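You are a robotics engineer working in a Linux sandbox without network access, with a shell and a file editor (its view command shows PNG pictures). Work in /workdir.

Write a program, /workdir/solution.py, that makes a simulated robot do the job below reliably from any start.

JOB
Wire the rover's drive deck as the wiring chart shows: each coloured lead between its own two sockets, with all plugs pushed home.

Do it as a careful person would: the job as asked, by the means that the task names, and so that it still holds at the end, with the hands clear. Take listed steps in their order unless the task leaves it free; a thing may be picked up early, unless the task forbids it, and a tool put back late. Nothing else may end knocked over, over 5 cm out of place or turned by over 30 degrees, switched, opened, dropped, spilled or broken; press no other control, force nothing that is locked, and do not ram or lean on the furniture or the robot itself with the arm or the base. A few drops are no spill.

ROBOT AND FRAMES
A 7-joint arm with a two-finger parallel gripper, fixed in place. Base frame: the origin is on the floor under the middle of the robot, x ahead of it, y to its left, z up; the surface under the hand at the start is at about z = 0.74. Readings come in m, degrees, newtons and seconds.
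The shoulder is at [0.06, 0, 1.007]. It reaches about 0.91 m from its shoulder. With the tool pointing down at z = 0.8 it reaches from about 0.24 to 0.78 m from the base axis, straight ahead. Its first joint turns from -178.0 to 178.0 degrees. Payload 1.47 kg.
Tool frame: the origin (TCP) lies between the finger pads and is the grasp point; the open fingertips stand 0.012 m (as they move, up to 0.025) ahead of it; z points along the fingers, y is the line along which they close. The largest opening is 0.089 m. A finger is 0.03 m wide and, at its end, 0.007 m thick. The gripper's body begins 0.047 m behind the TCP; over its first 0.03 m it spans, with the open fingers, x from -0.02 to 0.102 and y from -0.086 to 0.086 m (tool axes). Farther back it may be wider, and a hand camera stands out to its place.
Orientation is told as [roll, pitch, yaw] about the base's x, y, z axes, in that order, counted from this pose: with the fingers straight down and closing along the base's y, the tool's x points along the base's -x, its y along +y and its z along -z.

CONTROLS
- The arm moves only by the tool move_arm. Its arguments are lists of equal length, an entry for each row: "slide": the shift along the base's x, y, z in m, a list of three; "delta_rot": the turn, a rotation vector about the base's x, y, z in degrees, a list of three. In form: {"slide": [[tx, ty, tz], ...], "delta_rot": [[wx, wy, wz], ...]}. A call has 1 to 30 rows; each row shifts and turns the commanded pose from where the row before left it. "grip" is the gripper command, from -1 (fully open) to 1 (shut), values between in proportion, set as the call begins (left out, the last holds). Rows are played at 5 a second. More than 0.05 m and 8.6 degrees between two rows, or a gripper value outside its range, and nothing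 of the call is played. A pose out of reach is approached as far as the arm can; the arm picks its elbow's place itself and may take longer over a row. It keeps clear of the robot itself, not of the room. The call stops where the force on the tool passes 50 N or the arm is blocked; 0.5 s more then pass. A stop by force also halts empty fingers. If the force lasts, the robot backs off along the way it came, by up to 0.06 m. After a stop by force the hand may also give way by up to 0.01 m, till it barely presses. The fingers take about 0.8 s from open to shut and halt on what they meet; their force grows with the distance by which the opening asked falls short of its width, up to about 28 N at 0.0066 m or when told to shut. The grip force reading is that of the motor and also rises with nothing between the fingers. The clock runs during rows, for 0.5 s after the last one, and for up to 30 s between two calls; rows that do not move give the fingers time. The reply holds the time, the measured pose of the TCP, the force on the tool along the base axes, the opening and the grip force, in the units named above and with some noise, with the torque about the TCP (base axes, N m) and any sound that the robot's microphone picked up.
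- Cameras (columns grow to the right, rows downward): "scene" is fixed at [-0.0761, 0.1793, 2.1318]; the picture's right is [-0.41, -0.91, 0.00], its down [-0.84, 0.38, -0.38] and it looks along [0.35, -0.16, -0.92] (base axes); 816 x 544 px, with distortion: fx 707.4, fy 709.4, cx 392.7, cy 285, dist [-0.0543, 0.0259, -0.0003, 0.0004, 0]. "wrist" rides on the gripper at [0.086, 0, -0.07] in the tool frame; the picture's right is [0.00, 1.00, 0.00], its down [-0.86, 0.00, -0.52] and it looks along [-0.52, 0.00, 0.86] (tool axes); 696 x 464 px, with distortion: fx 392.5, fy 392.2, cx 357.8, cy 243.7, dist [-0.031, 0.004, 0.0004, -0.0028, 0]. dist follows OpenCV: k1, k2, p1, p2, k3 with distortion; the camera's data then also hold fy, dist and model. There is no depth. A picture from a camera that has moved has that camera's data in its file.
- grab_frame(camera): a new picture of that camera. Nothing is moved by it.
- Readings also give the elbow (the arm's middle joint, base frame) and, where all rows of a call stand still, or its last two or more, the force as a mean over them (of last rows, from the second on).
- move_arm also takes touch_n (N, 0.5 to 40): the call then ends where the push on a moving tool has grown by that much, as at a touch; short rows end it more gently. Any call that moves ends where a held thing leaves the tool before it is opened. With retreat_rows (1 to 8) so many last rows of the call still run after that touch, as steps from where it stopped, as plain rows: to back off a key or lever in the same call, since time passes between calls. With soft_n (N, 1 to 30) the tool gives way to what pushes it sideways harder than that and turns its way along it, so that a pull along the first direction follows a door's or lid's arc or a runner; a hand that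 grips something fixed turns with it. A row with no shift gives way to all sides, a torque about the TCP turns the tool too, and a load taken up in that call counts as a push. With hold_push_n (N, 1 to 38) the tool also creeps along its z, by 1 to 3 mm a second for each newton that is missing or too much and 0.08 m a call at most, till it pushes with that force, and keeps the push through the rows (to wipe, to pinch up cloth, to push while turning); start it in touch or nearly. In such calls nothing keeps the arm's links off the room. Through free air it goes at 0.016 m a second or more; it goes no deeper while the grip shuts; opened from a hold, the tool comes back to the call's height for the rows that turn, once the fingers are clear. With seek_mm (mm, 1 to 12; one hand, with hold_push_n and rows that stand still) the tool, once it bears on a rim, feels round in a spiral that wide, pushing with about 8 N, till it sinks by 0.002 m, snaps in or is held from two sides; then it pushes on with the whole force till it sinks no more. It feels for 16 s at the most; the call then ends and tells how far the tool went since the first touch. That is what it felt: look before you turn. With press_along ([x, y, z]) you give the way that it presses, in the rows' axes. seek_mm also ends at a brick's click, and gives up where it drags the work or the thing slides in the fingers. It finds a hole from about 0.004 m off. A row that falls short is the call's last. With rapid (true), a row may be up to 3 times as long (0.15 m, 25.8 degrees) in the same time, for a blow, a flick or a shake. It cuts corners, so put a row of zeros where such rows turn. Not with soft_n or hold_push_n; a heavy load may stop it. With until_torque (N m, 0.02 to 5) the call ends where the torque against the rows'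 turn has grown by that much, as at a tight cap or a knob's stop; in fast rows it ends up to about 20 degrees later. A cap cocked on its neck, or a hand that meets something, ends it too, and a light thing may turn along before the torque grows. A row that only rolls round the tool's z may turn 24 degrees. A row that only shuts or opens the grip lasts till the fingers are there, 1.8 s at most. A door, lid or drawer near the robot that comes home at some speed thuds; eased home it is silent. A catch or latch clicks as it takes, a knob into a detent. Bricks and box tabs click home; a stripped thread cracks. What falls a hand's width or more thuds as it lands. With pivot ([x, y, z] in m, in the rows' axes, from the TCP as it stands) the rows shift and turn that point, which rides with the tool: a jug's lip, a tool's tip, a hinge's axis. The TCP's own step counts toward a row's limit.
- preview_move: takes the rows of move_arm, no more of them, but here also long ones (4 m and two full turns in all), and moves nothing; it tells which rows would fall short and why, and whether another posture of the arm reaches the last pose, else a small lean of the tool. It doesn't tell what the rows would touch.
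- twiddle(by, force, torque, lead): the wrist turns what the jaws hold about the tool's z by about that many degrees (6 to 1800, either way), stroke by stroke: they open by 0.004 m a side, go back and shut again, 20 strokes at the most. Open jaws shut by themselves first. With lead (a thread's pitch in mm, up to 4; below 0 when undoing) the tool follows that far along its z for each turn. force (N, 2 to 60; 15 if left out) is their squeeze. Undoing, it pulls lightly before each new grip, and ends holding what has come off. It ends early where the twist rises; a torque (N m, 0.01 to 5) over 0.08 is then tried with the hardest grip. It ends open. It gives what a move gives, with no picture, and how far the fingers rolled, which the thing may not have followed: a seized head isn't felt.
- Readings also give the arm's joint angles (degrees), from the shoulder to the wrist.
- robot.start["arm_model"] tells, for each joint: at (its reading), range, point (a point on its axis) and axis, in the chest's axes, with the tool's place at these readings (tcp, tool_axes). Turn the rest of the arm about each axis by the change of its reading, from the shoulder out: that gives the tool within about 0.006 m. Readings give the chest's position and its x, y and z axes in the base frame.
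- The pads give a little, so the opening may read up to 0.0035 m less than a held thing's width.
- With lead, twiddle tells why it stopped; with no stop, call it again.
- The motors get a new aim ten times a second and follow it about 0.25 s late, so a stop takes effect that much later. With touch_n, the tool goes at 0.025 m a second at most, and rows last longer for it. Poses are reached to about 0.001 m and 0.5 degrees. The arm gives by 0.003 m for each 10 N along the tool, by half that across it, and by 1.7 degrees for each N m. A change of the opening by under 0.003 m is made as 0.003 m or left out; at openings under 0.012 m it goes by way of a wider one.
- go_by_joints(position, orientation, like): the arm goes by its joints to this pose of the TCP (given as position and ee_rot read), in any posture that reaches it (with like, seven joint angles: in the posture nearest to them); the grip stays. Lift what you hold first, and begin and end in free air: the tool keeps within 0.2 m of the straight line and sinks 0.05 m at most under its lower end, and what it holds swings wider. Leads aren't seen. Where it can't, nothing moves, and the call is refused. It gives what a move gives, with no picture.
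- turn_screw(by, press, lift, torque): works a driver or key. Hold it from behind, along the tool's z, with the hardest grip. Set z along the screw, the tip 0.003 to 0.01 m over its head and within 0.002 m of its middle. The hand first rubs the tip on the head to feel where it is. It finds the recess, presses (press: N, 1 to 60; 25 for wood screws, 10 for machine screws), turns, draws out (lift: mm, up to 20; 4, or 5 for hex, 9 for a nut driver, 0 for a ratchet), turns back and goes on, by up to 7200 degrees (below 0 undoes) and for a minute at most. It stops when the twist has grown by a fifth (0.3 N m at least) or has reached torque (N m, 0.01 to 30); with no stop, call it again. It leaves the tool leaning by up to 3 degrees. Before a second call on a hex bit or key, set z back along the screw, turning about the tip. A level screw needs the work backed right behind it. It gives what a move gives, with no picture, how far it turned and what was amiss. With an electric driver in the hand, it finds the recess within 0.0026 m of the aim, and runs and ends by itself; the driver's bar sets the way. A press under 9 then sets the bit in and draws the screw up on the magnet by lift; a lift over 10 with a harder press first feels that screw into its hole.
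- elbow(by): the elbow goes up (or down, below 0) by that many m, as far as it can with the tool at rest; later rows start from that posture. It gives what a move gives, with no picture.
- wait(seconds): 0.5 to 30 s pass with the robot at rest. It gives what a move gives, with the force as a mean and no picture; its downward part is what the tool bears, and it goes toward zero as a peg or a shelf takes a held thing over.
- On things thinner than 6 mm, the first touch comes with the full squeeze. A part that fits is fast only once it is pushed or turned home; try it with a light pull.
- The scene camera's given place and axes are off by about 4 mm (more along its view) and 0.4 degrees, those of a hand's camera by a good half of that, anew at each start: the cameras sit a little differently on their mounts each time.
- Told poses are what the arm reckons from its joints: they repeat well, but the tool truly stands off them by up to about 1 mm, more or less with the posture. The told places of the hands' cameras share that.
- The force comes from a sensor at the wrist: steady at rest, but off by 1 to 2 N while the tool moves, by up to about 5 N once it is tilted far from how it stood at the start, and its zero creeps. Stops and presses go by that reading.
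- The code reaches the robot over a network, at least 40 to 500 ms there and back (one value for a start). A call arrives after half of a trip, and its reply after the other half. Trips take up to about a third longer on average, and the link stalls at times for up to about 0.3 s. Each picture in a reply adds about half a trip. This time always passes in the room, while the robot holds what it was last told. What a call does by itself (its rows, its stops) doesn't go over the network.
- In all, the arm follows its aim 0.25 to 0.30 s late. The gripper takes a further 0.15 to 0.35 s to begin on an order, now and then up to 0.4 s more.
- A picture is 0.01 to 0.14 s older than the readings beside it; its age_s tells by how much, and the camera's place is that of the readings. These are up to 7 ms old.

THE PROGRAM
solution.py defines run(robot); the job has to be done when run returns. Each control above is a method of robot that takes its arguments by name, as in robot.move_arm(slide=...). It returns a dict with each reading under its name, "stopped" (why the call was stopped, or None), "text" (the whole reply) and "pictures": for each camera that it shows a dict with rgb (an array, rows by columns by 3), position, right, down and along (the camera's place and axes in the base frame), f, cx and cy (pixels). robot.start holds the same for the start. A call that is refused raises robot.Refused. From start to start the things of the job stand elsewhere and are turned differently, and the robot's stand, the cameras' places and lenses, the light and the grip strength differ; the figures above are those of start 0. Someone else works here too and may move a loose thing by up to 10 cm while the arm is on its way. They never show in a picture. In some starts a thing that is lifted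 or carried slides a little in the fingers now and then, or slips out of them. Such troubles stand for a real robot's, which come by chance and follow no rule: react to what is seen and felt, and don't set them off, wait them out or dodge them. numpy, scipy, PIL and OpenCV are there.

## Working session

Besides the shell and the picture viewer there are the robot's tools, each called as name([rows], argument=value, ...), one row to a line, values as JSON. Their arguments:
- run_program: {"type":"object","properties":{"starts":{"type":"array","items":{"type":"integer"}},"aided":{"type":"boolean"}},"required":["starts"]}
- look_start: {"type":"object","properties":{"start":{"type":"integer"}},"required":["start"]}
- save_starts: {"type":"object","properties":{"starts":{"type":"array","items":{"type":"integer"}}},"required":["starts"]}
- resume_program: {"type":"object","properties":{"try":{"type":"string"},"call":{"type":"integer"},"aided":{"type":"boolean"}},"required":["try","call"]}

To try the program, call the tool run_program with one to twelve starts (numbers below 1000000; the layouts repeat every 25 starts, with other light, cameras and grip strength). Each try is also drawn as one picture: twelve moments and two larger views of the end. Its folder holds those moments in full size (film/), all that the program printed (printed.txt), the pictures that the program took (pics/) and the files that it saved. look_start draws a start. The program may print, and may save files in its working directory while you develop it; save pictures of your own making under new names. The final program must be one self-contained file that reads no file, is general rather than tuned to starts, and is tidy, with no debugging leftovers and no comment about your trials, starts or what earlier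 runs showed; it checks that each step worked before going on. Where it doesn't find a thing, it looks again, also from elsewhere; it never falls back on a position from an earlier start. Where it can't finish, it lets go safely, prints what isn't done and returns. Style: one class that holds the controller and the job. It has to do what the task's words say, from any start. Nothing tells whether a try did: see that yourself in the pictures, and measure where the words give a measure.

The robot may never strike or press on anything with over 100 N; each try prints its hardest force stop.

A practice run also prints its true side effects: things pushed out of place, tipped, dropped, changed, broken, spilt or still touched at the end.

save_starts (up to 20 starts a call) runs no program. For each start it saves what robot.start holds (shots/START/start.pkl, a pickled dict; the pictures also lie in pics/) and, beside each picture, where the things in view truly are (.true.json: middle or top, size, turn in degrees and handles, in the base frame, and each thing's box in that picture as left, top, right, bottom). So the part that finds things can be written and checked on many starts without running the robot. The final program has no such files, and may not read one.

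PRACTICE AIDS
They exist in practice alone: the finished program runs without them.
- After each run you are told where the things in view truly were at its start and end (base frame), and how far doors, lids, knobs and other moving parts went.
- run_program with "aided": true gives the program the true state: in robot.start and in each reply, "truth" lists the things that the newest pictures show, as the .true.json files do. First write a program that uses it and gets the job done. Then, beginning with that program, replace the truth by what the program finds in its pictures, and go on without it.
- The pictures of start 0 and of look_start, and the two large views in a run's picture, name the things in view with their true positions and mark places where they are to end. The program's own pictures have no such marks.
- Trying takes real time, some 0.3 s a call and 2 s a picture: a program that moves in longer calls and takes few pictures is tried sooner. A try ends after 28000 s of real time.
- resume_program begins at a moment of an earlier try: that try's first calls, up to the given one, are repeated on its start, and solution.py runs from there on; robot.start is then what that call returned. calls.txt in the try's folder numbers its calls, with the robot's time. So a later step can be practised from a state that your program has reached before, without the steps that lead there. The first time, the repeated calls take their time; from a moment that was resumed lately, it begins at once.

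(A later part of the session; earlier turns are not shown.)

```bash
cd /workdir && cat src/b_see.py | head -420
```

```text
def cover(shot, solids):
    """A mask of the pixels that the convex hulls of some sets of points take up."""
    mask = np.zeros(shot.rgb.shape[:2], np.uint8)
    for points in solids:
        if ((points - shot.place) @ shot.axes[:, 2]).min() > .01:
            cv2.fillConvexPoly(mask, cv2.convexHull(project(shot, points).astype(np.int32)), 1)
    return mask.astype(np.float32)


def finger_solids(opening):
    """Hulls round the two fingers and their knuckles, in the tool frame."""
    tip = FINGERTIP + .002 - .012 * (opening / .089) ** 2
    inner = opening / 2 - .001
    parts = [np.vstack([corners((-.017, .017), (inner, inner + .011), (tip,)),
                        corners((-.017, .017), (inner, inner + .026), (tip - .035, tip - .07))]),
             corners((-.02, .02), (inner, inner + .042), (tip - .042, tip - .08))]
    return [part * (1, side, 1) for part in parts for side in (-1, 1)]


def table_white(shot):
    """The colour of the grey table, which fills most of the picture."""
    pixels = shot.rgb[shot.clear > .5][::7]
    grey = (np.ptp(pixels, axis=1) < .22 * pixels.max(1)) & (pixels.max(1) > .2)
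    return np.median(pixels[grey], axis=0)


def develop(shot, white):
    """Adds hue, saturation, value and the table's brightness nearby, all with the table taken as neutral."""
    shot.ceiling = 1 / white.max()
    rgb = np.minimum(shot.rgb / white, shot.ceiling).astype(np.float32)
    _, shot.tint, shot.value = cv2.split(cv2.cvtColor(rgb, cv2.COLOR_RGB2HSV))
    plain = (shot.tint < .18) * (shot.value > .5) * (shot.value < min(1.35, .9 * shot.ceiling)) * shot.clear + 1e-3
    size = (int(np.clip(.07 * shot.lens[0, 0] / shot.range, 35, 151)),) * 2
    shot.ground = cv2.blur(plain * np.clip(shot.value, .5, 1.35), size) / cv2.blur(plain, size)
    burnt = np.maximum(shot.rgb / white, (shot.rgb > .985) * 1.8 * shot.ground[..., None])
    shot.hsv = cv2.cvtColor(burnt.astype(np.float32), cv2.COLOR_RGB2HSV)


def likeness(shot, colour):
    """How much each pixel looks like a lead of this colour, from 0 to 1."""
    if colour not in shot.maps:
        if COLOURS[colour] is None:
            span = np.maximum(np.minimum(1.9 * shot.ground, shot.ceiling) - shot.ground, .15)
            found = ramp((shot.value - shot.ground) / span, .2, .6) * ramp(shot.tint, .24, .16)
        else:
            hue, saturation, value = cv2.split(shot.hsv)
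            low, high, usual = COLOURS[colour]
            off = np.abs(wrap(hue - (low + high) / 2)) - (high - low) / 2
            found = ramp(off, 2.5, -1.5) * ramp(saturation, .35 * usual, .7 * usual) * ramp(saturation * value, .08, .2)
        shot.maps[colour] = (found * shot.clear).astype(np.float32)
    return shot.maps[colour]


def loose(shot, colour):
    """The likeness to a lead, without the known things of its colour."""
    return likeness(shot, colour) * (1 - shot.mimics[colour])


def outline(shot, pixels, solids, blur):
    """How far each pixel lies inside the picture of some convex solids, from 0 to 1."""
    inside = np.zeros(len(pixels))
    for points in solids:
        hull = cv2.convexHull(project(shot, points).astype(np.float32))[:, 0].astype(float)
        normals = unit((np.roll(hull, -1, 0) - hull)[:, ::-1] * (1, -1))
        beyond = (pixels @ normals.T - (hull * normals).sum(1)).max(1)
        inside = np.maximum(inside, np.clip(.5 - (beyond - BLEED) / blur, 0, 1))
    return inside


def plug_solids(plug, parts=(BODY, SLEEVE, STUB)):
    axes = plug_axes(plug)
    return [plug[:3] + part @ axes.T for part in parts]


def patch_round(shot, colour, point):
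    """Pixels round a point, how much they look like the colour, how far they count, and pixels to a metre."""
    scale = shot.lens[0, 0] / max((point - shot.place) @ shot.axes[:, 2], .05)
    reach, step = .036 * scale, max(1, int(scale / 1100))
    offsets = np.mgrid[-int(reach):int(reach) + 1:step, -int(reach):int(reach) + 1:step].reshape(2, -1).T
    pixels = offsets[np.hypot(*offsets.T) < reach] + project(shot, point).astype(int)
    pixels = pixels[((pixels >= 0) & (pixels < shot.rgb.shape[1::-1])).all(1)]
    at = pixels[:, 1], pixels[:, 0]
    others = np.max([likeness(shot, other)[at] for other in COLOURS if other not in (colour, 'white')], axis=0)
    weight = shot.clear[at] * (1 - shot.mimics[colour][at]) * (1 - .6 * others)
    return pixels.astype(float), likeness(shot, colour)[at], weight, scale, step


def fit_plug(shots, colour, guess, table):
    """The pose of a loose plug that best explains the pictures, and how well it does so, up to 1."""
    units = np.array([.001, .001, .001, 4, 4, 8])
    plug = np.array(guess, float)
    for blur, flat in ((.005, False), (.0016, False), (.0016, True)):
        if flat and (abs(plug[4]) > 8 or plug[2] > table + .0115):
            break
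        patches = [patch_round(shot, colour, plug[:3]) for shot in shots]

        def misfit(change, start=plug, patches=patches, blur=blur, flat=flat):
            trial = start + change * units
            solids = plug_solids(trial)
            errors = [(outline(shot, pixels, solids, max(blur * scale, 2)) - like) * weight * step * 1100 / scale
                      for shot, (pixels, like, weight, scale, step) in zip(shots, patches)]
            length, radius = PINS[colour]
            under_pin = trial[2] - (length - radius) * np.sin(np.radians(trial[4])) - radius
            lowest = min(solids[0][:, 2].min(), under_pin) - table
            firm = 300 if flat else 1 if len(shots) > 1 else 3
            afloat = firm * np.arcsinh(lowest / .008) if len(shots) > 1 else lowest / .0003
            return np.hstack(errors + [min(lowest, 0) / .0007, afloat, firm * trial[4] / 60, firm * trial[5] / 20])

        plug = plug + units * least_squares(misfit, np.zeros(6), jac=slopes(misfit), max_nfev=12,
                                            xtol=1e-2, ftol=1e-3).x
    marks = []
    for shot, (pixels, like, weight, scale, step) in zip(shots, patches):
        body, tail = (outline(shot, pixels, plug_solids(plug, parts), 1) for parts in ((BODY,), (SLEEVE, STUB)))
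        rim = outline(shot, pixels, plug_solids(plug, (BODY * (1.4, 1.7, 1.7),)), 1) * (1 - body) * (1 - tail)
        tail = tail * (1 - body)
        fill, spill, cord = ((like * weight) @ part / (weight @ part + 1) for part in (body, rim, tail))
        seen = min(weight @ body / (.024 * .016), weight @ rim / (.024 * .016)) * (step / scale) ** 2
        marks.append((fill - spill - .5 * max(0.0, .5 - cord)) * ramp(seen, .2, .55))
    return plug, float(min(marks))


def locate_plug(shots, colour, lump, table):
    """The best fit of a plug, lying, tail up or standing, to a lump of its colour in the last picture."""
    sight = unit(lump - shots[-1].place)
    fits = []
    for dip in (0, 30, 65):
        rest = table + max(.008, .003 + .021 * np.sin(np.radians(dip)))
        heights = rest + (np.arange(0, .05, .004) if len(shots) > 1 else np.zeros(1))
        plugs = np.array([(*(lump + sight * (z - lump[2]) / sight[2]), yaw, dip, 0)
                          for z in heights for yaw in range(0, 360, 10)])
        spine = plugs[:, None, :3] - np.arange(-.008, .032, .003)[:, None] * plug_axes(plugs.T)[:, None, :, 0]
        score = sum(sample(shot, cv2.blur(likeness(shot, colour), (3, 3)), spine).mean(1) for shot in shots)
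        fits.append(fit_plug(shots, colour, plugs[score.argmax()], table))
        if fits[-1][1] > .85 or fits[-1][1] < .2:
            break
    return max(fits, key=lambda fit: fit[1])


def slopes(function, step=.15):
    """The Jacobian of a function by steps that are wide enough to see past the pixel grid."""
    def jacobian(at):
        here = function(at)
        return np.stack([(function(at + step * way) - here) / step for way in np.eye(len(at))], axis=1)
    return jacobian


def lumps(shot, colour, centre, reach, table):
    """Where patches of a colour that could be plugs show on the table, within reach of a point."""
    grid = level_grid(np.array([centre[0], centre[1], table + .009]), reach, reach, .0015)
    like = sample(shot, loose(shot, colour), grid)
    lump = cv2.GaussianBlur(like, (0, 0), 4) * (cv2.blur(like, (35, 35)) < .42)
    found = []
    while lump.max() > .45 and len(found) < 6:
        found.append(grid[np.unravel_index(lump.argmax(), lump.shape)])
        lump[np.linalg.norm(grid - found[-1], axis=-1) < .026] = 0
    return found


def bare(shot, points, colour=None):
    """How much of a two-dimensional array of points shows bare table, or else the lead of one colour."""
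    plain = ((shot.tint < .2) * (np.abs(shot.value / shot.ground - 1) < .3) * shot.clear).astype(np.float32)
    if colour:
        plain = np.maximum(plain, cv2.dilate(likeness(shot, colour), np.ones((5, 5))))
    return sample(shot, plain, points).mean()


def one_lead(shot, colour, first, second):
    """Whether two plugs are joined by a cord of their colour, which other leads may cross."""
    if not .03 < np.linalg.norm(first[:3] - second[:3]) < .31:
        return False
    cord = cv2.dilate((likeness(shot, colour) > .25).astype(np.uint8), np.ones((13, 13)))
    columns, rows = np.clip(project(shot, [first[:3], second[:3]]).astype(int), 0, np.array(cord.shape[::-1]) - 1).T
    return len(set(cv2.connectedComponents(cord)[1][rows, columns])) == 1


def crossings(shot, grid):
    """The pairs of leads on a part of the table of which the first lies over the second, and so cuts it in two."""
    pieces = {}
    for colour in COLOURS:
        seen = sample(shot, loose(shot, colour), grid) > .3
        _, labels, stats, _ = cv2.connectedComponentsWithStats(seen.astype(np.uint8))
        pieces[colour] = labels * (stats[labels, cv2.CC_STAT_AREA] > 80)

    def cuts(upper, lower):
        beside = cv2.dilate((pieces[upper] > 0).astype(np.uint8), np.ones((9, 9))) > 0
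        return len(set(pieces[lower][beside]) - {0})

    return [(upper, lower) for upper, lower in itertools.permutations(COLOURS, 2)
            if cuts(upper, lower) > max(1, cuts(lower, upper))]


def socket_empty(shot, mouth, colour):
    """Whether a picture shows a socket's ring, and no plug over it."""
    body = sample(shot, likeness(shot, colour), level_grid(mouth + PROUD * UP, .006, .006, .002)).mean()
    return body < .2 and ring_centre(shot, mouth, .002)[1] > .045


def chart_points(pose, across, along):
    """Points on the chart's face; its pose is x, y of the middle of its foot, z of the table, and its bearing."""
    pose = np.asarray(pose)[..., None, :]
    angle, lean = np.radians(pose[..., 3]), np.radians(CHART.lean)
    back = along * np.sin(lean)
    return np.stack([pose[..., 0] + back * np.cos(angle) - across * np.sin(angle),
                     pose[..., 1] + back * np.sin(angle) + across * np.cos(angle),
                     pose[..., 2] + along * np.cos(lean)], -1)


def drawn(pose, places):
    """Where the chart draws places of the deck."""
    places = np.asarray(places)
    return chart_points(pose, places[:, 1], CHART.middle + CHART.squeeze * places[:, 0])


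def find_chart(shot, near):
    """The chart's pose, from the green, amber and blue blocks that it draws, and how well they match."""
    def match(poses, blur, step):
        total = 0
        for x0, x1, y0, y1, colours in BLOCKS[:3]:
            places = corners(*(np.arange(low - .012 + step / 2, high + .012, step)
                               for low, high in ((x0, x1), (y0, y1))))
            inside = (places[:, 0] > x0) & (places[:, 0] < x1) & (places[:, 1] > y0) & (places[:, 1] < y1)
            like = sample(shot, maps[colours, blur], drawn(poses, places))
            total = total + (like[:, inside].mean(1) - like[:, ~inside].mean(1)) / 3
        return total

    maps = {(colours, blur): cv2.GaussianBlur(np.minimum(1, sum(likeness(shot, c) for c in colours)), (0, 0), blur)
            for *_, colours in BLOCKS[:3] for blur in (4, 1)}
    poses = np.append(near, 0) + corners(np.arange(-.09, .14, .012), np.arange(-.25, .25, .012), [0], range(-30, 31, 5))
    pose = poses[match(poses, 4, .012).argmax()]
    units = np.array([[.005, 0, 0, 0], [0, .005, 0, 0], [0, 0, 0, 2]])
    best = minimize(lambda change: -match((pose + change @ units)[None], 1, .003)[0], np.zeros(3), method='Nelder-Mead',
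                    options={'initial_simplex': np.vstack([np.zeros(3), np.eye(3)]), 'xatol': .05})
    return pose + best.x @ units, -best.fun


def read_dots(shot, pose, sockets):
    """Which socket the chart gives to each colour, or None unless each dot plainly has its own colour."""
    spread = corners((-.003, 0, .003), (-.003, 0, .003))
    dots = np.array([drawn(pose, np.array(place) + spread) for place in sockets.values()])
    if sample(shot, shot.clear, dots).min() < .99:
        return None
    pale = ramp(sample(shot, shot.tint, dots), .26, .18) * ramp(sample(shot, shot.value, dots), .7, .9)
    votes = np.array([(sample(shot, likeness(shot, colour), dots) if COLOURS[colour] else pale).mean(1)
                      for colour in COLOURS])
    rows, columns = linear_sum_assignment(-votes)
    if np.sort(votes[rows, columns])[1] < .5:
        return None
    return dict(zip(COLOURS, (list(sockets)[column] for column in columns)))
```

```bash
cd /workdir && cat src/c_arm.py
```

```text
class Wiring:
    """The controller and the job.

    A pose is the place of the TCP, its yaw and its tilt. A step that does not work raises a RuntimeError.
    """

    def __init__(self, robot):
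        self.robot = robot
        self.setbacks = (RuntimeError, robot.Refused)
        self.heard = {'snap': 0, 'pop': 0}
        self.note(robot.start)
        self.mount = np.zeros(6)  # how the hand camera sits off its told place
        self.white = None  # the table's colour
        self.deck, self.skew, self.found_deck = (TABLE + DECK_HEIGHT) * UP, 0.0, False
        self.chart = None  # the chart's pose
        self.plan = {}  # each lead's two sockets
        self.order = []  # the order in which the leads are taken off the table
        self.views = {}  # the last picture of the table on either side of the deck
        self.expected = {}  # the side on which a lead's loose plugs are looked for first
        self.laid = {}  # where a lead's free end was left
        self.held = None  # how the plug in the fingers sits
        self.seated = {}  # the colour of the plug in each filled socket
        self.seats = {}  # the yaw with which that plug can be gripped again
        self.pops = 0  # how many of the plugs that were heard to come out are accounted for
        self.tried = {name: [] for name in SOCKETS}  # the ways in which each socket has been approached
        self.missed = []  # the places of plugs that could not be taken
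        self.misses = dict.fromkeys(COLOURS, 0)  # how often in a row that has happened to each lead
        self.troubles = {colour: [] for colour in COLOURS}

    # Moving

    def listen(self, reply):
        for sound in self.heard:
            self.heard[sound] += any(line.startswith('heard') and sound in line for line in reply['text'].splitlines())
        return reply

    def note(self, reply):
        self.state = self.listen(reply)
        self.tcp = np.array(reply['position'])
        self.axes = Rotation.from_euler('xyz', reply['ee_rot'], degrees=True).as_matrix() @ tool_axes(180, 0)
        self.force = np.array(reply['force'])

    @property
    def pose(self):
        return (self.tcp, *tool_angles(self.axes))

    @property
    def tip(self):
        return self.tcp + self.axes @ self.held.tip

    @property
    def clicks(self):
        """How many more plugs were heard to go in than to come out."""
        return self.heard['snap'] - self.heard['pop']

    def play(self, slides, turns=None, **options):
        """Plays rows, and tells whether they ran to their end."""
        slides = np.array(slides, float)
        turns = 0 * slides if turns is None else np.array(turns, float)
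        for first in range(0, len(slides), 30):
            self.note(self.robot.move_arm(slide=slides[first:first + 30].tolist(),
                                          delta_rot=turns[first:first + 30].tolist(), **options))
            if self.held and self.state['opening'] < .011:
                self.held = None
                raise RuntimeError('the plug slipped out of the fingers')
            if self.state['stopped']:
                return False
        return True

    def spread(self, opening):
        self.play([STILL], grip=grip_for(opening))

    def path(self, goals, step=.045, angle=8.0):
        """Close poses from here through the goals; the yaw goes the way round that the last joint allows."""
        place, yaw, tilt = self.pose
        wound = bearing(place - SHOULDER) - self.state['joint angles'][6]
        if abs(wrap(yaw - bearing(place - SHOULDER))) < 150:
            wound = bearing(place - SHOULDER)
        poses = [np.array([*place, wound + wrap(yaw - wound), tilt])]
        for place, yaw, tilt in goals:
            ahead = bearing(place - SHOULDER)
            start, last = poses[-1], poses[-1][3] + wrap(yaw - poses[-1][3])
            change = np.array([*place, last if abs(last - ahead) < 185 else ahead + wrap(yaw - ahead), tilt]) - start
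            count = int(np.ceil(max(np.linalg.norm(change[:3]) / step, np.hypot(*change[3:]) / angle, 1)))
            poses += [start + change * (i + 1) / count for i in range(count)]
        return [(pose[:3], pose[3], pose[4]) for pose in poses[1:]]

    def rows(self, poses):
        frames = [self.axes] + [tool_axes(yaw, tilt) for _, yaw, tilt in poses]
        turns = [Rotation.from_matrix(new @ old.T).as_rotvec(degrees=True) for old, new in zip(frames, frames[1:])]
        return np.diff([self.tcp] + [pose[0] for pose in poses], axis=0), np.array(turns)

    def passable(self, goals, skip=None):
        """Whether the arm can take the hand through some poses, without its meeting anything fixed."""
        if any(spare_reach(*pose) < 0 for pose in goals):
            return False
        if any(self.clearance(*pose, skip) < 0 for pose in self.path(goals, .06, 15)[1:]):
            return False
        ways = (self.path(goals, .15 * coarse, 20 * coarse) for coarse in (1, 1.5, 2, 4))
        slides, turns = self.rows(next(poses for poses in ways if len(poses) <= 30))
        try:
            reply = self.listen(self.robot.preview_move(slide=slides.tolist(), delta_rot=turns.tolist()))
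        except self.robot.Refused:
            return False
        return 'fall short' not in reply['text']

    def move(self, *goals, step=.045, **options):
        """Goes through some poses, and tells how far it ended from the last."""
        slides, turns = self.rows(self.path(goals, step))
        parts = (np.linalg.norm(turns, axis=1) // 8.5).astype(int) + 1
        slides, turns = (np.repeat(rows / parts[:, None], parts, axis=0) for rows in (slides, turns))
        self.play([*slides, STILL], [*turns, STILL], **options)
        return np.linalg.norm(self.tcp - goals[-1][0])

    def fly(self, *goals, **options):
        if self.move(*goals, **options) > .012:
            self.play([STILL] * 8, soft_n=3)
            raise RuntimeError('the hand did not get where it was going')

    def disentangle(self):
        """Takes the hand gently up, with empty fingers swung out from under the cord; if one catches, otherwise."""
        start = place, yaw, tilt = self.pose
        ways = [(.07, 0, 10), (0, 0, tilt), (-.05, 0, tilt), (.05, .06, 10), (.05, -.06, 10), (.12, 0, 30)]
        for ahead, aside, lean in ways[bool(self.held):]:
            shift, lean = ahead * heading(yaw) + aside * heading(yaw + 90), max(lean, tilt)
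            goals = [drawn_in(place + .7 * shift + .04 * UP, yaw, (tilt + lean) / 2),
                     drawn_in(*at_height((place + shift, yaw, lean), self.deck[2] + OVER_ARCHES))]
            if min(self.clearance(*pose) for pose in goals) > 0:
                self.move(*goals, touch_n=4)
                if not self.state['stopped']:
                    return
                self.move(start, touch_n=8)
        self.move(drawn_in(*at_height(start, self.deck[2] + .24)), touch_n=40)
        if self.state['stopped']:
            self.move(start, step=.01)
            raise RuntimeError('a cord has caught on the hand')

    def rise(self):
        """Takes the hand straight up, and then as near the robot as it takes to get high over everything."""
        if self.arches() and self.tcp[2] < self.deck[2] + OVER_ARCHES - .01 and self.beside_plate(self.tcp) < .05:
            self.disentangle()
        place, yaw, tilt = self.pose
        if place[2] < self.deck[2] + .2:
            self.move(drawn_in(*at_height(self.pose, max(place[2], self.deck[2] + .14))),
                      drawn_in(*at_height((place, yaw, np.clip(tilt, -15, 30)), self.deck[2] + .24)))

    def route(self, goal, *then, skip=None):
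        """A clear way over the deck and its leads to a pose, such that the poses after it are in reach, or None."""
        place, yaw, tilt = self.pose
        most = 20 if abs(self.path([goal])[-1][1] - self.path([self.pose])[0][1]) > 60 else 90
        heights = self.deck[2] + np.array([.18, .25, .32])
        for height in heights:
            goals = [drawn_in(*at_height((place, yaw, min(tilt, most)), np.clip(place[2], height, heights[-1]))),
                     drawn_in(*at_height((*goal[:2], min(goal[2], most)), max(height, goal[0][2]))), goal]
            if self.passable(goals + list(then), skip):
                return goals
        return None

    def unwind(self, pose):
        """Takes the empty hand to a high pose, with the arm in its plain posture."""
        place, yaw, tilt = pose
        self.rise()
        ahead = bearing(place - SHOULDER)
        angles = Rotation.from_matrix(tool_axes(yaw, tilt) @ tool_axes(180, 0).T).as_euler('xyz', degrees=True)
        try:
            self.note(self.robot.go_by_joints(position=place.tolist(), orientation=angles.tolist(),
                                              like=[ahead, 0, 0, 105, 0, 75, wrap(ahead - yaw)]))
        except self.robot.Refused:
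            self.move(pose)

    # The room

    @property
    def table(self):
        return self.deck[2] - DECK_HEIGHT

    def on_deck(self, points):
        return self.deck + np.asarray(points) @ turn([0, 0, self.skew]).T

    def socket(self, name):
        return self.on_deck((*SOCKETS[name], 0))

    def beside_plate(self, point):
        """How far a point lies outside the deck's outline."""
        return box_distance(((point - self.deck) @ turn([0, 0, self.skew]))[:2], np.negative(PLATE[:2]), PLATE[:2])

    def arches(self):
        """The ends of the leads that are done."""
        return [list(map(self.socket, ends)) for colour, ends in self.plan.items() if not self.open_ends(colour)]

    def room(self, points, skip=None):
        """How far points are from the deck, the plugs in it, the counter and the chart."""
        local = (points - self.deck) @ turn([0, 0, self.skew])
        boxes = [((-PLATE[0], -PLATE[1], -1), (*PLATE[:2], PLATE[2] - DECK_HEIGHT))]
        boxes += [((x - .005, y - .005, -1), (x + .005, y + .005, BOLT[2] - DECK_HEIGHT))
                  for x, y in corners((-1, 1), (-1, 1)) * BOLT[:2]]
        boxes += [((x0, y0, -1), (x1, y1, 0)) for x0, x1, y0, y1, _ in BLOCKS]
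        boxes += [((-1, -2, -1), (1, y, z)) for y, z in COUNTER]
        boxes += [((x - .009, y - .009, 0), (x + .009, y + .009, .042))
                  for x, y in (SOCKETS[name] for name in self.seated if name != skip)]
        low, high = np.array(boxes).transpose(1, 0, 2)
        distance = box_distance(local[:, None], low, high).min(1)
        if self.chart is not None:
            x, y, z = ((points - self.chart[:3]) @ turn([0, 0, self.chart[3]])).T
            lean = np.radians(CHART.lean)
            beyond = np.array([np.maximum(z * np.sin(lean) - x * np.cos(lean), x - CHART.foot),
                               np.abs(y) - CHART.half, z - CHART.length * np.cos(lean)])
            distance = np.minimum(distance, np.linalg.norm(np.maximum(beyond, 0), axis=0) - .008)
        return distance

    def clearance(self, place, yaw, tilt, skip=None):
        """The least gap between the hand or wrist and the fixed things; the fingers may come to the table."""
        axes = tool_axes(yaw, tilt)
        aside = unit(np.cross(heading(bearing(place - SHOULDER) + 90), axes[:, 2]))
        balls = np.vstack([FINGER_BALLS, HAND_BALLS])
        centres = np.vstack([place + balls[:, :3] @ axes.T, place - WRIST.behind * axes[:, 2] + WRIST.aside * aside])
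        radii = np.append(balls[:, 3], WRIST.radius)
        over_table = (centres[:, 2] - radii - self.table)[len(FINGER_BALLS):]
        return min((self.room(centres, skip) - radii).min(), over_table.min())

    # Looking

    def look(self):
        picture = self.listen(self.robot.grab_frame(camera='wrist'))['pictures']['wrist']
        left, _, right = np.linalg.svd(np.transpose([picture[name] for name in ('right', 'down', 'along')]))
        lens = np.array([[picture['f'], 0, picture['cx']], [0, picture['fy'], picture['cy']], [0, 0, 1.0]])
        shot = SimpleNamespace(place=np.array(picture['position']), axes=left @ right, lens=lens, maps={},
                               dist=np.array(picture['dist'], float), rgb=picture['rgb'].astype(np.float32) / 255)
        shot = remounted(shot, self.mount)
        shot.clear = 1 - cover(shot, [self.tcp + solid @ self.axes.T for solid in finger_solids(self.state['opening'])])
        shot.range = (shot.place[2] - self.table) / max(-shot.axes[2, 2], .5)
        if not self.found_deck:
            self.white = table_white(shot)
        develop(shot, self.white)
        self.mask_mimics(shot)
        return shot

    def mask_mimics(self, shot):
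        """Marks, for each colour, the known things that could be taken for a loose plug of it."""
        chart = []
        if self.chart is not None:
            across, along = corners((-CHART.half - .006, CHART.half + .006), (0, CHART.length + .005)).T
            face = chart_points(self.chart, across, along)
            chart = [np.vstack([face, face[::2] + CHART.foot * heading(self.chart[3])])]
        shot.mimics = {}
        for colour in COLOURS:
            blocks = [self.on_deck(corners((x0 - .002, x1 + .002), (y0 - .002, y1 + .002), (-.028, .001)))
                      for x0, x1, y0, y1, like in BLOCKS if colour in like or colour == 'white']
            plugs = [self.socket(name) + corners((-.013, .013), (-.013, .013), (0, .05))
                     for name, own in self.seated.items() if own == colour]
            shot.mimics[colour] = cover(shot, chart + blocks + plugs)

    def viewpoint(self, target, distance, yaw, tilt, above=6):
        """The pose that shows a target from a distance, some degrees above the middle of the picture."""
        lens = target - distance * tool_axes(yaw, tilt + above) @ in_tool(-LENS_TILT)
        return lens - tool_axes(yaw, tilt) @ LENS, yaw, tilt

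    def find_deck(self):
        """Finds the green hub from high up."""
        for x, y in ((.42, -.04), (.36, .12), (.36, -.2), (.5, -.04)):
            self.unwind((np.array([x, y, self.table + .34]), 0, 28))
            shot = self.look()
            grid = level_grid(np.array([x + .04, y, self.deck[2]]), .2, .3, .002)
            score = cv2.blur(sample(shot, likeness(shot, 'green'), grid), (99, 39), borderType=cv2.BORDER_CONSTANT)
            if score.max() > .4:
                self.deck, self.found_deck = grid[np.unravel_index(score.argmax(), score.shape)], True
                return
        raise RuntimeError('the deck was not found')

    def read_chart(self):
        """Finds the chart and reads from its coloured dots which two sockets each lead has."""
        for across, distance in ((0, .46), (.08, .42), (-.08, .42), (0, .52)):
            self.fly(self.viewpoint(self.deck + (.24, across, .09), distance, 0, 50, above=8))
            shot = self.look()
            pose, match = find_chart(shot, np.array([self.deck[0] + .19, self.deck[1], self.table]))
            if match > .35:
                self.chart = pose
                inner, outer = read_dots(shot, pose, HUB), read_dots(shot, pose, OUTER)
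                if inner and outer:
                    self.plan = {colour: (inner[colour], outer[colour]) for colour in COLOURS}
                    return
        raise RuntimeError('the chart could not be read')

    def gauge_deck(self):
        """Finds the deck's exact pose and how the camera sits on its mount, from the sockets seen from all round."""
        sightings = []
        for distance, yaw, tilt in ((.30, 50, 40), (.28, 100, 5), (.26, 0, 25), (.28, -100, 5), (.30, -50, 40)):
            self.fly(self.viewpoint(self.deck, distance, yaw, tilt))
            shot = self.look()
            rings = [(place, ring_centre(shot, self.socket(name), .008)[0]) for name, place in SOCKETS.items()]
            rings = [((*place, 0), project(shot, ring)) for place, ring in rings if ring is not None]
            if rings:
                sightings.append((shot, *map(np.array, zip(*rings))))

        def misfit(trial):
            deck, axes = self.deck + trial[:3] / 1000, turn([0, 0, trial[3]])
            errors = [project(remounted(shot, trial[4:]), deck + places @ axes.T) - pixels
                      for shot, places, pixels in sightings]
            return np.concatenate([np.vstack(errors).ravel(), trial[4:7] / 10, trial[7:]])

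        fit = least_squares(misfit, np.zeros(10), loss='cauchy', f_scale=.5) if sightings else None
        if fit is None or (np.abs(fit.fun) < 1).sum() < 50:
            raise RuntimeError('the sockets were not found')
        self.deck, self.skew, self.mount = self.deck + fit.x[:3] / 1000, fit.x[3], fit.x[4:]
        self.chart[2] = self.table
```

```bash
cd /workdir && sed -n 1,270p src/d_job.py
```

```text
    def overview(self, side):
        """Looks over the table on the left (1) or right (-1) of the deck."""
        self.unwind(drawn_in(*self.viewpoint(self.deck + (.04, side * .33, -.03), .52, side * 90, 18, above=13)))
        self.views[side] = self.look()
        return self.views[side]

    def side_of(self, point):
        return 1 if point[1] > self.deck[1] else -1

    def anchor(self, colour):
        """The socket in which a lead has one end, or None."""
        return next((name for name, own in self.seated.items() if own == colour), None)

    def free_ends(self, but):
        """Where the other leads that have one end plugged in were left with their other end."""
        return {colour: end for colour, end in self.laid.items() if colour != but and len(self.open_ends(colour)) == 1}

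    def plugs_in(self, shot, colour, anywhere=False):
        """The loose plugs of a lead that a picture shows, the likeliest first, and how likely they are together."""
        anchor = self.anchor(colour)
        anywhere = anywhere or anchor
        centre = self.socket(anchor) if anchor else on_level(shot, (shot.lens[0, 2], 180), self.table)
        fits = [locate_plug([shot], colour, lump, self.table)
                for lump in lumps(shot, colour, centre, .29 if anchor else .34, self.table)
                if bare(shot, level_grid(lump, .04, .04, .004)) > .55 or anywhere and self.room(lump[None])[0] < .03]
        fits = [(plug, mark / 2 if self.misses_at(plug) and not anchor else mark)
                for plug, mark in fits if mark > (.3 if anywhere else .5)]
        fits.sort(key=lambda fit: -fit[1])
        fits = next((pair for pair in itertools.combinations(fits, 2)
                     if not anchor and one_lead(shot, colour, pair[0][0], pair[1][0])), fits[:1])
        return [plug for plug, _ in fits], sum(mark for _, mark in fits)

    def find_plugs(self, colour):
        """The loose plugs of a lead, and the picture that shows them."""
        first, anchor = self.expected.get(colour, 1), self.anchor(colour)
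        finds = []
        for side in (first, -first):
            shot = self.overview(side)
            finds.append((*self.plugs_in(shot, colour), shot))
            if finds[-1][1] > (.5 if anchor else 1.1):
                break
        for yaw in (first * 50, -first * 50, first * 130, -first * 130):
            if max(find[1] for find in finds) < .5:
                self.unwind(drawn_in(*self.viewpoint(self.deck + .12 * heading(yaw), .4, yaw, 25, above=10)))
                shot = self.look()
                finds.append((*self.plugs_in(shot, colour, anywhere=True), shot))
        plugs, _, shot = max(finds, key=lambda find: find[1])
        if not plugs:
            raise RuntimeError('no loose plug was found')
        self.expected[colour] = self.side_of(plugs[0])
        return plugs, shot

    # Taking a plug

    def grasp(self, colour, plug, angle, askew=0):
        """How to take a plug by the back half of its body, with its pin at an angle to the fingers."""
        pin, anchor, ahead = plug_axes(plug)[:, 0], self.anchor(colour), bearing(plug[:3] - SHOULDER)
        yaw = bearing(plug[:3] - self.socket(anchor)) if anchor and pin[2] < -.8 else bearing(pin)
        yaw = yaw if abs(pin @ heading(yaw + 90)) < .2 else bearing(pin)
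        yaw = ahead + np.clip(wrap(yaw + askew - ahead), 2 - WRIST.swing, WRIST.swing - 2)
        tilt = np.degrees(np.arctan2(pin @ heading(yaw), -pin[2])) - angle
        axes = tool_axes(yaw, tilt)
        sine, _, cosine = in_tool(angle)
        for below in np.arange(.007, .001, -.0005):
            along = min(below / cosine, -HEEL)
            middle = np.array([HEEL + along, 0, FINGERTIP - (below - along * cosine) / sine]) + .001 * in_tool(angle)
            place = plug[:3] - axes @ middle
            ends = place + FINGER_ENDS @ axes.T
            if min(ends[:, 2].min() - self.table, self.room(ends).min()) > .0008:
                break
        width = 2 * np.abs((np.vstack(plug_solids(plug, (BODY, SLEEVE))) - plug[:3]) @ axes[:, 1]).max()
        back = -axes @ in_tool(-38 if self.beside_plate(plug[:3]) > .015 else -np.clip(tilt, 0, 38))
        return SimpleNamespace(pose=(place, yaw, tilt), angle=angle, askew=askew, plug=plug, width=width, back=back,
                               before=(place + .07 * back, yaw, tilt))

    def misses_at(self, plug):
        return sum(np.linalg.norm(plug[:3] - place) < .02 for place in self.missed)

    def grasps(self, colour, plug):
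        """The grasps that there is room for; first those that leave least to swivel, or steeper ones after a miss."""
        least = (0, 50, 62)[self.misses_at(plug) % 3]
        angles = sorted((30, 34, 24, 18, 44, 50, 56, 62, STEEPEST), key=lambda angle: angle < least) + [78, 89]
        ways = [(angle, 0) for angle in angles]
        if self.beside_plate(plug[:3]) > .05:
            ways += [(angle, side * askew) for askew in (15, 25, 35, 45) for side in (-1, 1) for angle in (34, 44)]
        return (grasp for grasp in (self.grasp(colour, plug, *way) for way in ways) if -32 < grasp.pose[2] < 61
                and min(self.clearance(*grasp.pose), spare_reach(*grasp.pose)) > 0)

    def best_grasp(self, colour, plug):
        """The first grasp that the hand can get to, with the way to just before it, or None."""
        place, yaw, tilt = self.pose
        for grasp in self.grasps(colour, plug):
            grasp.off = max(np.linalg.norm(grasp.before[0] - place) / .17, abs(wrap(grasp.pose[1] - yaw)) / 35,
                            abs(grasp.pose[2] - tilt) / 40)
            near = grasp.off < (1 if self.beside_plate(plug[:3]) > .015 else .3)
            direct = near and self.passable([grasp.before, grasp.pose])
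            grasp.way = [grasp.before] if direct else self.route(grasp.before, grasp.pose)
            if grasp.way:
                return grasp
        return None

    def crowding(self, shot, colour, plug):
        """How much of the room that the fingers need beside a plug is taken by other leads."""
        places = corners(np.arange(-.022, .013, .002), (-.019, -.016, -.013, -.01, .01, .013, .016, .019), (-.005,))
        points = (plug[:3] + places @ turn([0, 0, plug[3]]).T)[None]
        others = [sample(shot, likeness(shot, other), points) for other in COLOURS if other != colour]
        return np.max(others, axis=0).mean()

    def relocate(self, shots, colour, plug):
        """A plug as the last pictures show it, even if it has moved, and whether both pictures agree on it."""
        best = fit_plug(shots, colour, plug, self.table)
        near = sorted(lumps(shots[-1], colour, plug, .13, self.table), key=lambda lump: np.linalg.norm(lump - plug[:3]))
        if best[1] < .8 and near:
            best = max(best, locate_plug(shots, colour, near[0], self.table), key=lambda fit: fit[1])
        if best[1] > .4:
            return best[0], True
        singly = [locate_plug(shots[-1:], colour, lump, self.table) for lump in near[:3]]
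        best = max([best] + singly, key=lambda fit: fit[1])
        if best[1] < .35:
            raise RuntimeError('the plug is not where it was')
        return best[0], False

    def look_aside(self, colour, plug):
        """A near picture of a plug from beside the way that the hand will come, or None."""
        place, yaw, tilt = next(self.grasps(colour, plug), self.grasp(colour, plug, 60)).pose
        sides = [(place + .14 * UP + side * .12 * heading(yaw + 90), yaw, np.clip(tilt, 25, 42)) for side in (-1, 1)]
        for side in sorted(sides, key=lambda side: abs(np.linalg.norm((side[0] - self.deck)[:2]) - .38)):
            goals = self.route(side if self.beside_plate(side[0]) > .01 else at_height(side, self.deck[2] + .18))
            if goals:
                self.fly(*goals, grip=grip_for(AJAR))
                return self.look()
        return None

    def comb(self, colour, grasp, shots):
        """If another lead's free end would be shut in between the fingers, pushes it aside; tells whether it did."""
        place, yaw, tilt = grasp.pose
        gap = corners(np.arange(-.016, .017, .002), np.arange(-.013, .014, .001), np.arange(-.01, .025, .002))
        gap, taken = gap @ tool_axes(yaw, tilt).T, np.zeros(len(gap), bool)
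        for other, end in self.free_ends(colour).items():
            seen = [sample(shot, loose(shot, other), place + gap[None])[0] for shot in shots]
            taken |= (np.min(seen, axis=0) > .5) & (self.side_of(end) == self.side_of(place))
        if taken.sum() < 60:
            return False
        aside = heading(yaw + 90) * np.sign(gap[taken].mean(0) @ heading(yaw + 90))
        start = at_height((grasp.plug[:3] + .04 * heading(yaw) - .008 * aside, yaw, 8), self.table + FINGERTIP + .004)
        for stroke in (.048, .036):
            if self.passable([raised(start, .045), start, (start[0] + stroke * aside, yaw, 8)]):
                self.spread(0)
                self.fly(raised(start, .045), raised(start, .025))
                self.move(start, touch_n=4)
                self.move((self.tcp + stroke * aside, yaw, 8), touch_n=8)
                self.move(raised(self.pose, .06))
                return True
        return False

    def close_in(self, colour, plug, shot):
        """Looks at a plug from aside and from over it, and returns its grasp with the hand just before it."""
        for attempt in range(4):
            aside = self.look_aside(colour, plug)
            if aside:
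                plug, shot = self.relocate([shot, aside], colour, plug)[0], aside
            shots = [shot]
            for _ in range(3):
                grasp = self.best_grasp(colour, plug)
                if grasp is None:
                    raise RuntimeError('the plug is out of reach')
                if len(shots) > 1 and grasp.off < .3:
                    if attempt < 2 and self.anchor(colour) and self.comb(colour, grasp, shots):
                        break
                    return grasp
                self.fly(*grasp.way, grip=grip_for(max(AJAR, grasp.width + .009)))
                shots = [shot, self.look()]
                plug, agreed = self.relocate(shots, colour, plug)
                if not agreed:
                    break
            shot = shots[-1]
        raise RuntimeError('the plug does not keep still')

    def rake(self, grasp):
        """Opens the fingers along the table as far as there is room, to shove aside what is in their way."""
        def fits(opening):
            knuckles = self.tcp + corners((0,), (-.05 - opening / 2, .05 + opening / 2), (-.05,)) @ self.axes.T
            return self.beside_plate(grasp.plug[:3]) > 0 and self.room(knuckles).min() > .008

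        self.press(6, [STILL] * 10, grip=grip_for(next(filter(fits, (WIDEST, .07, .05)), AJAR + .006)))
        self.move(raised(self.pose, .025), grasp.before, touch_n=15)
        self.spread(AJAR)

    def pick_up(self, colour, grasp):
        """Closes the fingers on a plug and lifts it; one that they can only get askew is dragged into the open."""
        place, yaw, tilt = grasp.pose
        self.fly(grasp.before, (place + .03 * grasp.back, yaw, tilt), grip=grip_for(max(AJAR, grasp.width + .009)))
        if self.move((place + .012 * grasp.back, yaw, tilt), grasp.pose, step=.025, touch_n=8) < .003:
            self.spread(0)
            if grasp.askew:
                aside = heading(grasp.plug[3] - np.copysign(90, grasp.askew))
                self.move((place + .045 * aside + .003 * UP, yaw, tilt), touch_n=8)
                self.let_go()
                raise RuntimeError('there was no room to take the plug')
        if not .0135 < self.state['opening'] < (.0178 if grasp.width < .0175 else .0235):
            self.rake(grasp)
            raise RuntimeError('the fingers did not close on the plug')
        self.held = hold_of(colour, (grasp.plug[:3] - self.tcp) @ self.axes * (1, 0, 1), grasp.angle)
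        self.fly(raised(grasp.pose, .04))

    def take(self, colour):
        """Finds the loose plugs of a lead and takes the handier one."""
        plugs, shot = self.find_plugs(colour)

        def cost(plug):
            grasp = self.best_grasp(colour, plug)
            return (200 * self.crowding(shot, colour, plug) + 40 * self.misses_at(plug)
                    + (grasp.angle + 2 * abs(grasp.askew) + 2000 * grasp.width if grasp else 300))

        plug = min(plugs, key=cost) if len(plugs) > 1 else plugs[0]
        try:
            self.pick_up(colour, self.close_in(colour, plug, shot))
        except RuntimeError:
            self.missed.append(plug[:3])
            raise

    # Carrying it

    def carrying(self, point, yaw, tilt, hold=None):
        """The pose that has the tip of the held plug at a point."""
        return point - tool_axes(yaw, tilt) @ (hold or self.held).tip, yaw, tilt

    def pushing(self, name, yaw, tilt):
        """The hand's poses with the held plug at a socket's mouth, and with it home and the hand given way."""
        mouth, upright = self.socket(name), swivelled(self.held, self.held.angle + tilt - SLANT)
        seat = mouth - (PINS[self.held.colour][0] - PROUD) * UP
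        return [self.carrying(mouth, yaw, tilt), self.carrying(seat, yaw, tilt - SLANT, upright)]

    def entries(self, name, cord):
        """The hand's yaws and tilts for a socket, best first, with the cord to leave it towards a bearing."""
        mouth, options = self.socket(name), []
        now, trailing = self.path([self.pose])[0][1], not self.anchor(self.held.colour)
        for yaw in bearing(mouth - SHOULDER) + np.arange(-150, 151, 15):
            hand, twist = mouth + np.outer((.04, .08, .11, .14), heading(yaw)), abs(wrap(yaw + 180 - cord))
            cost = ((twist / 22) ** 2 + 25 * trailing * ramp(twist, 50, 80) + abs(yaw - now) / 40
                    + sum(8 * ramp(segment_distance(hand, *ends), .07, .02).sum() for ends in self.arches())
                    + sum(15 * ramp(abs(wrap(yaw - old.yaw)), 50, 10) for old in self.tried[name]))
            for lean in (SLANT, 14, 19, 24, 29, 34, 40, 46):
                tilt = lean - self.held.angle
                poses = self.pushing(name, yaw, tilt)
                if tilt > -36 and min(min(self.clearance(*pose), spare_reach(*pose)) for pose in poses) > 0:
                    cramped = 12 * ramp(spare_reach(*poses[1]), .06, 0)
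                    options.append((cost + cramped + lean + 4 * (lean > SLANT), yaw, tilt))
                    break
        return [option[1:] for option in sorted(options)]

    def lay_ways(self, name):
        """The bearings from a socket in which its lead's other end may be left on the table, best first."""
        mouth, colour = self.socket(name), self.held.colour
        middle, others = FAN.get(name, np.copysign(90, SOCKETS[name][1])), self.free_ends(colour).values()

        def cost(angle):
            way = heading(angle)
            end = (mouth + SPAN * way) * (1, 1, 0) + self.table * UP
            line = mouth + np.arange(.03, .19, .01)[:, None] * way + .035 * UP
            grasp = self.grasp(colour, np.array([*end[:2], self.table + .016, angle, 30, 0]), 30)
            return (20 * (1 - bare(self.views[self.side_of(end)], level_grid(end, .03, .03, .005), colour))
                    + 1000 * max(0, .032 - self.beside_plate(end))
                    + 1000 * max(0, .042 - self.room(end[None] + .02 * UP)[0])
                    + 1000 * max(0, .01 - min(self.clearance(*grasp.pose) + .009, spare_reach(*grasp.pose)))
                    + sum(30 * ramp(np.linalg.norm((end - other)[:2]), .055, .02) for other in others)
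                    + sum(2 * ramp(segment_distance(line, *ends), .03, .01).sum() for ends in self.arches())
                    + sum(14 * ramp(abs(wrap(angle - old.way)), 15, 3) for old in self.tried[name])
                    + abs(angle - self.skew - middle))
```

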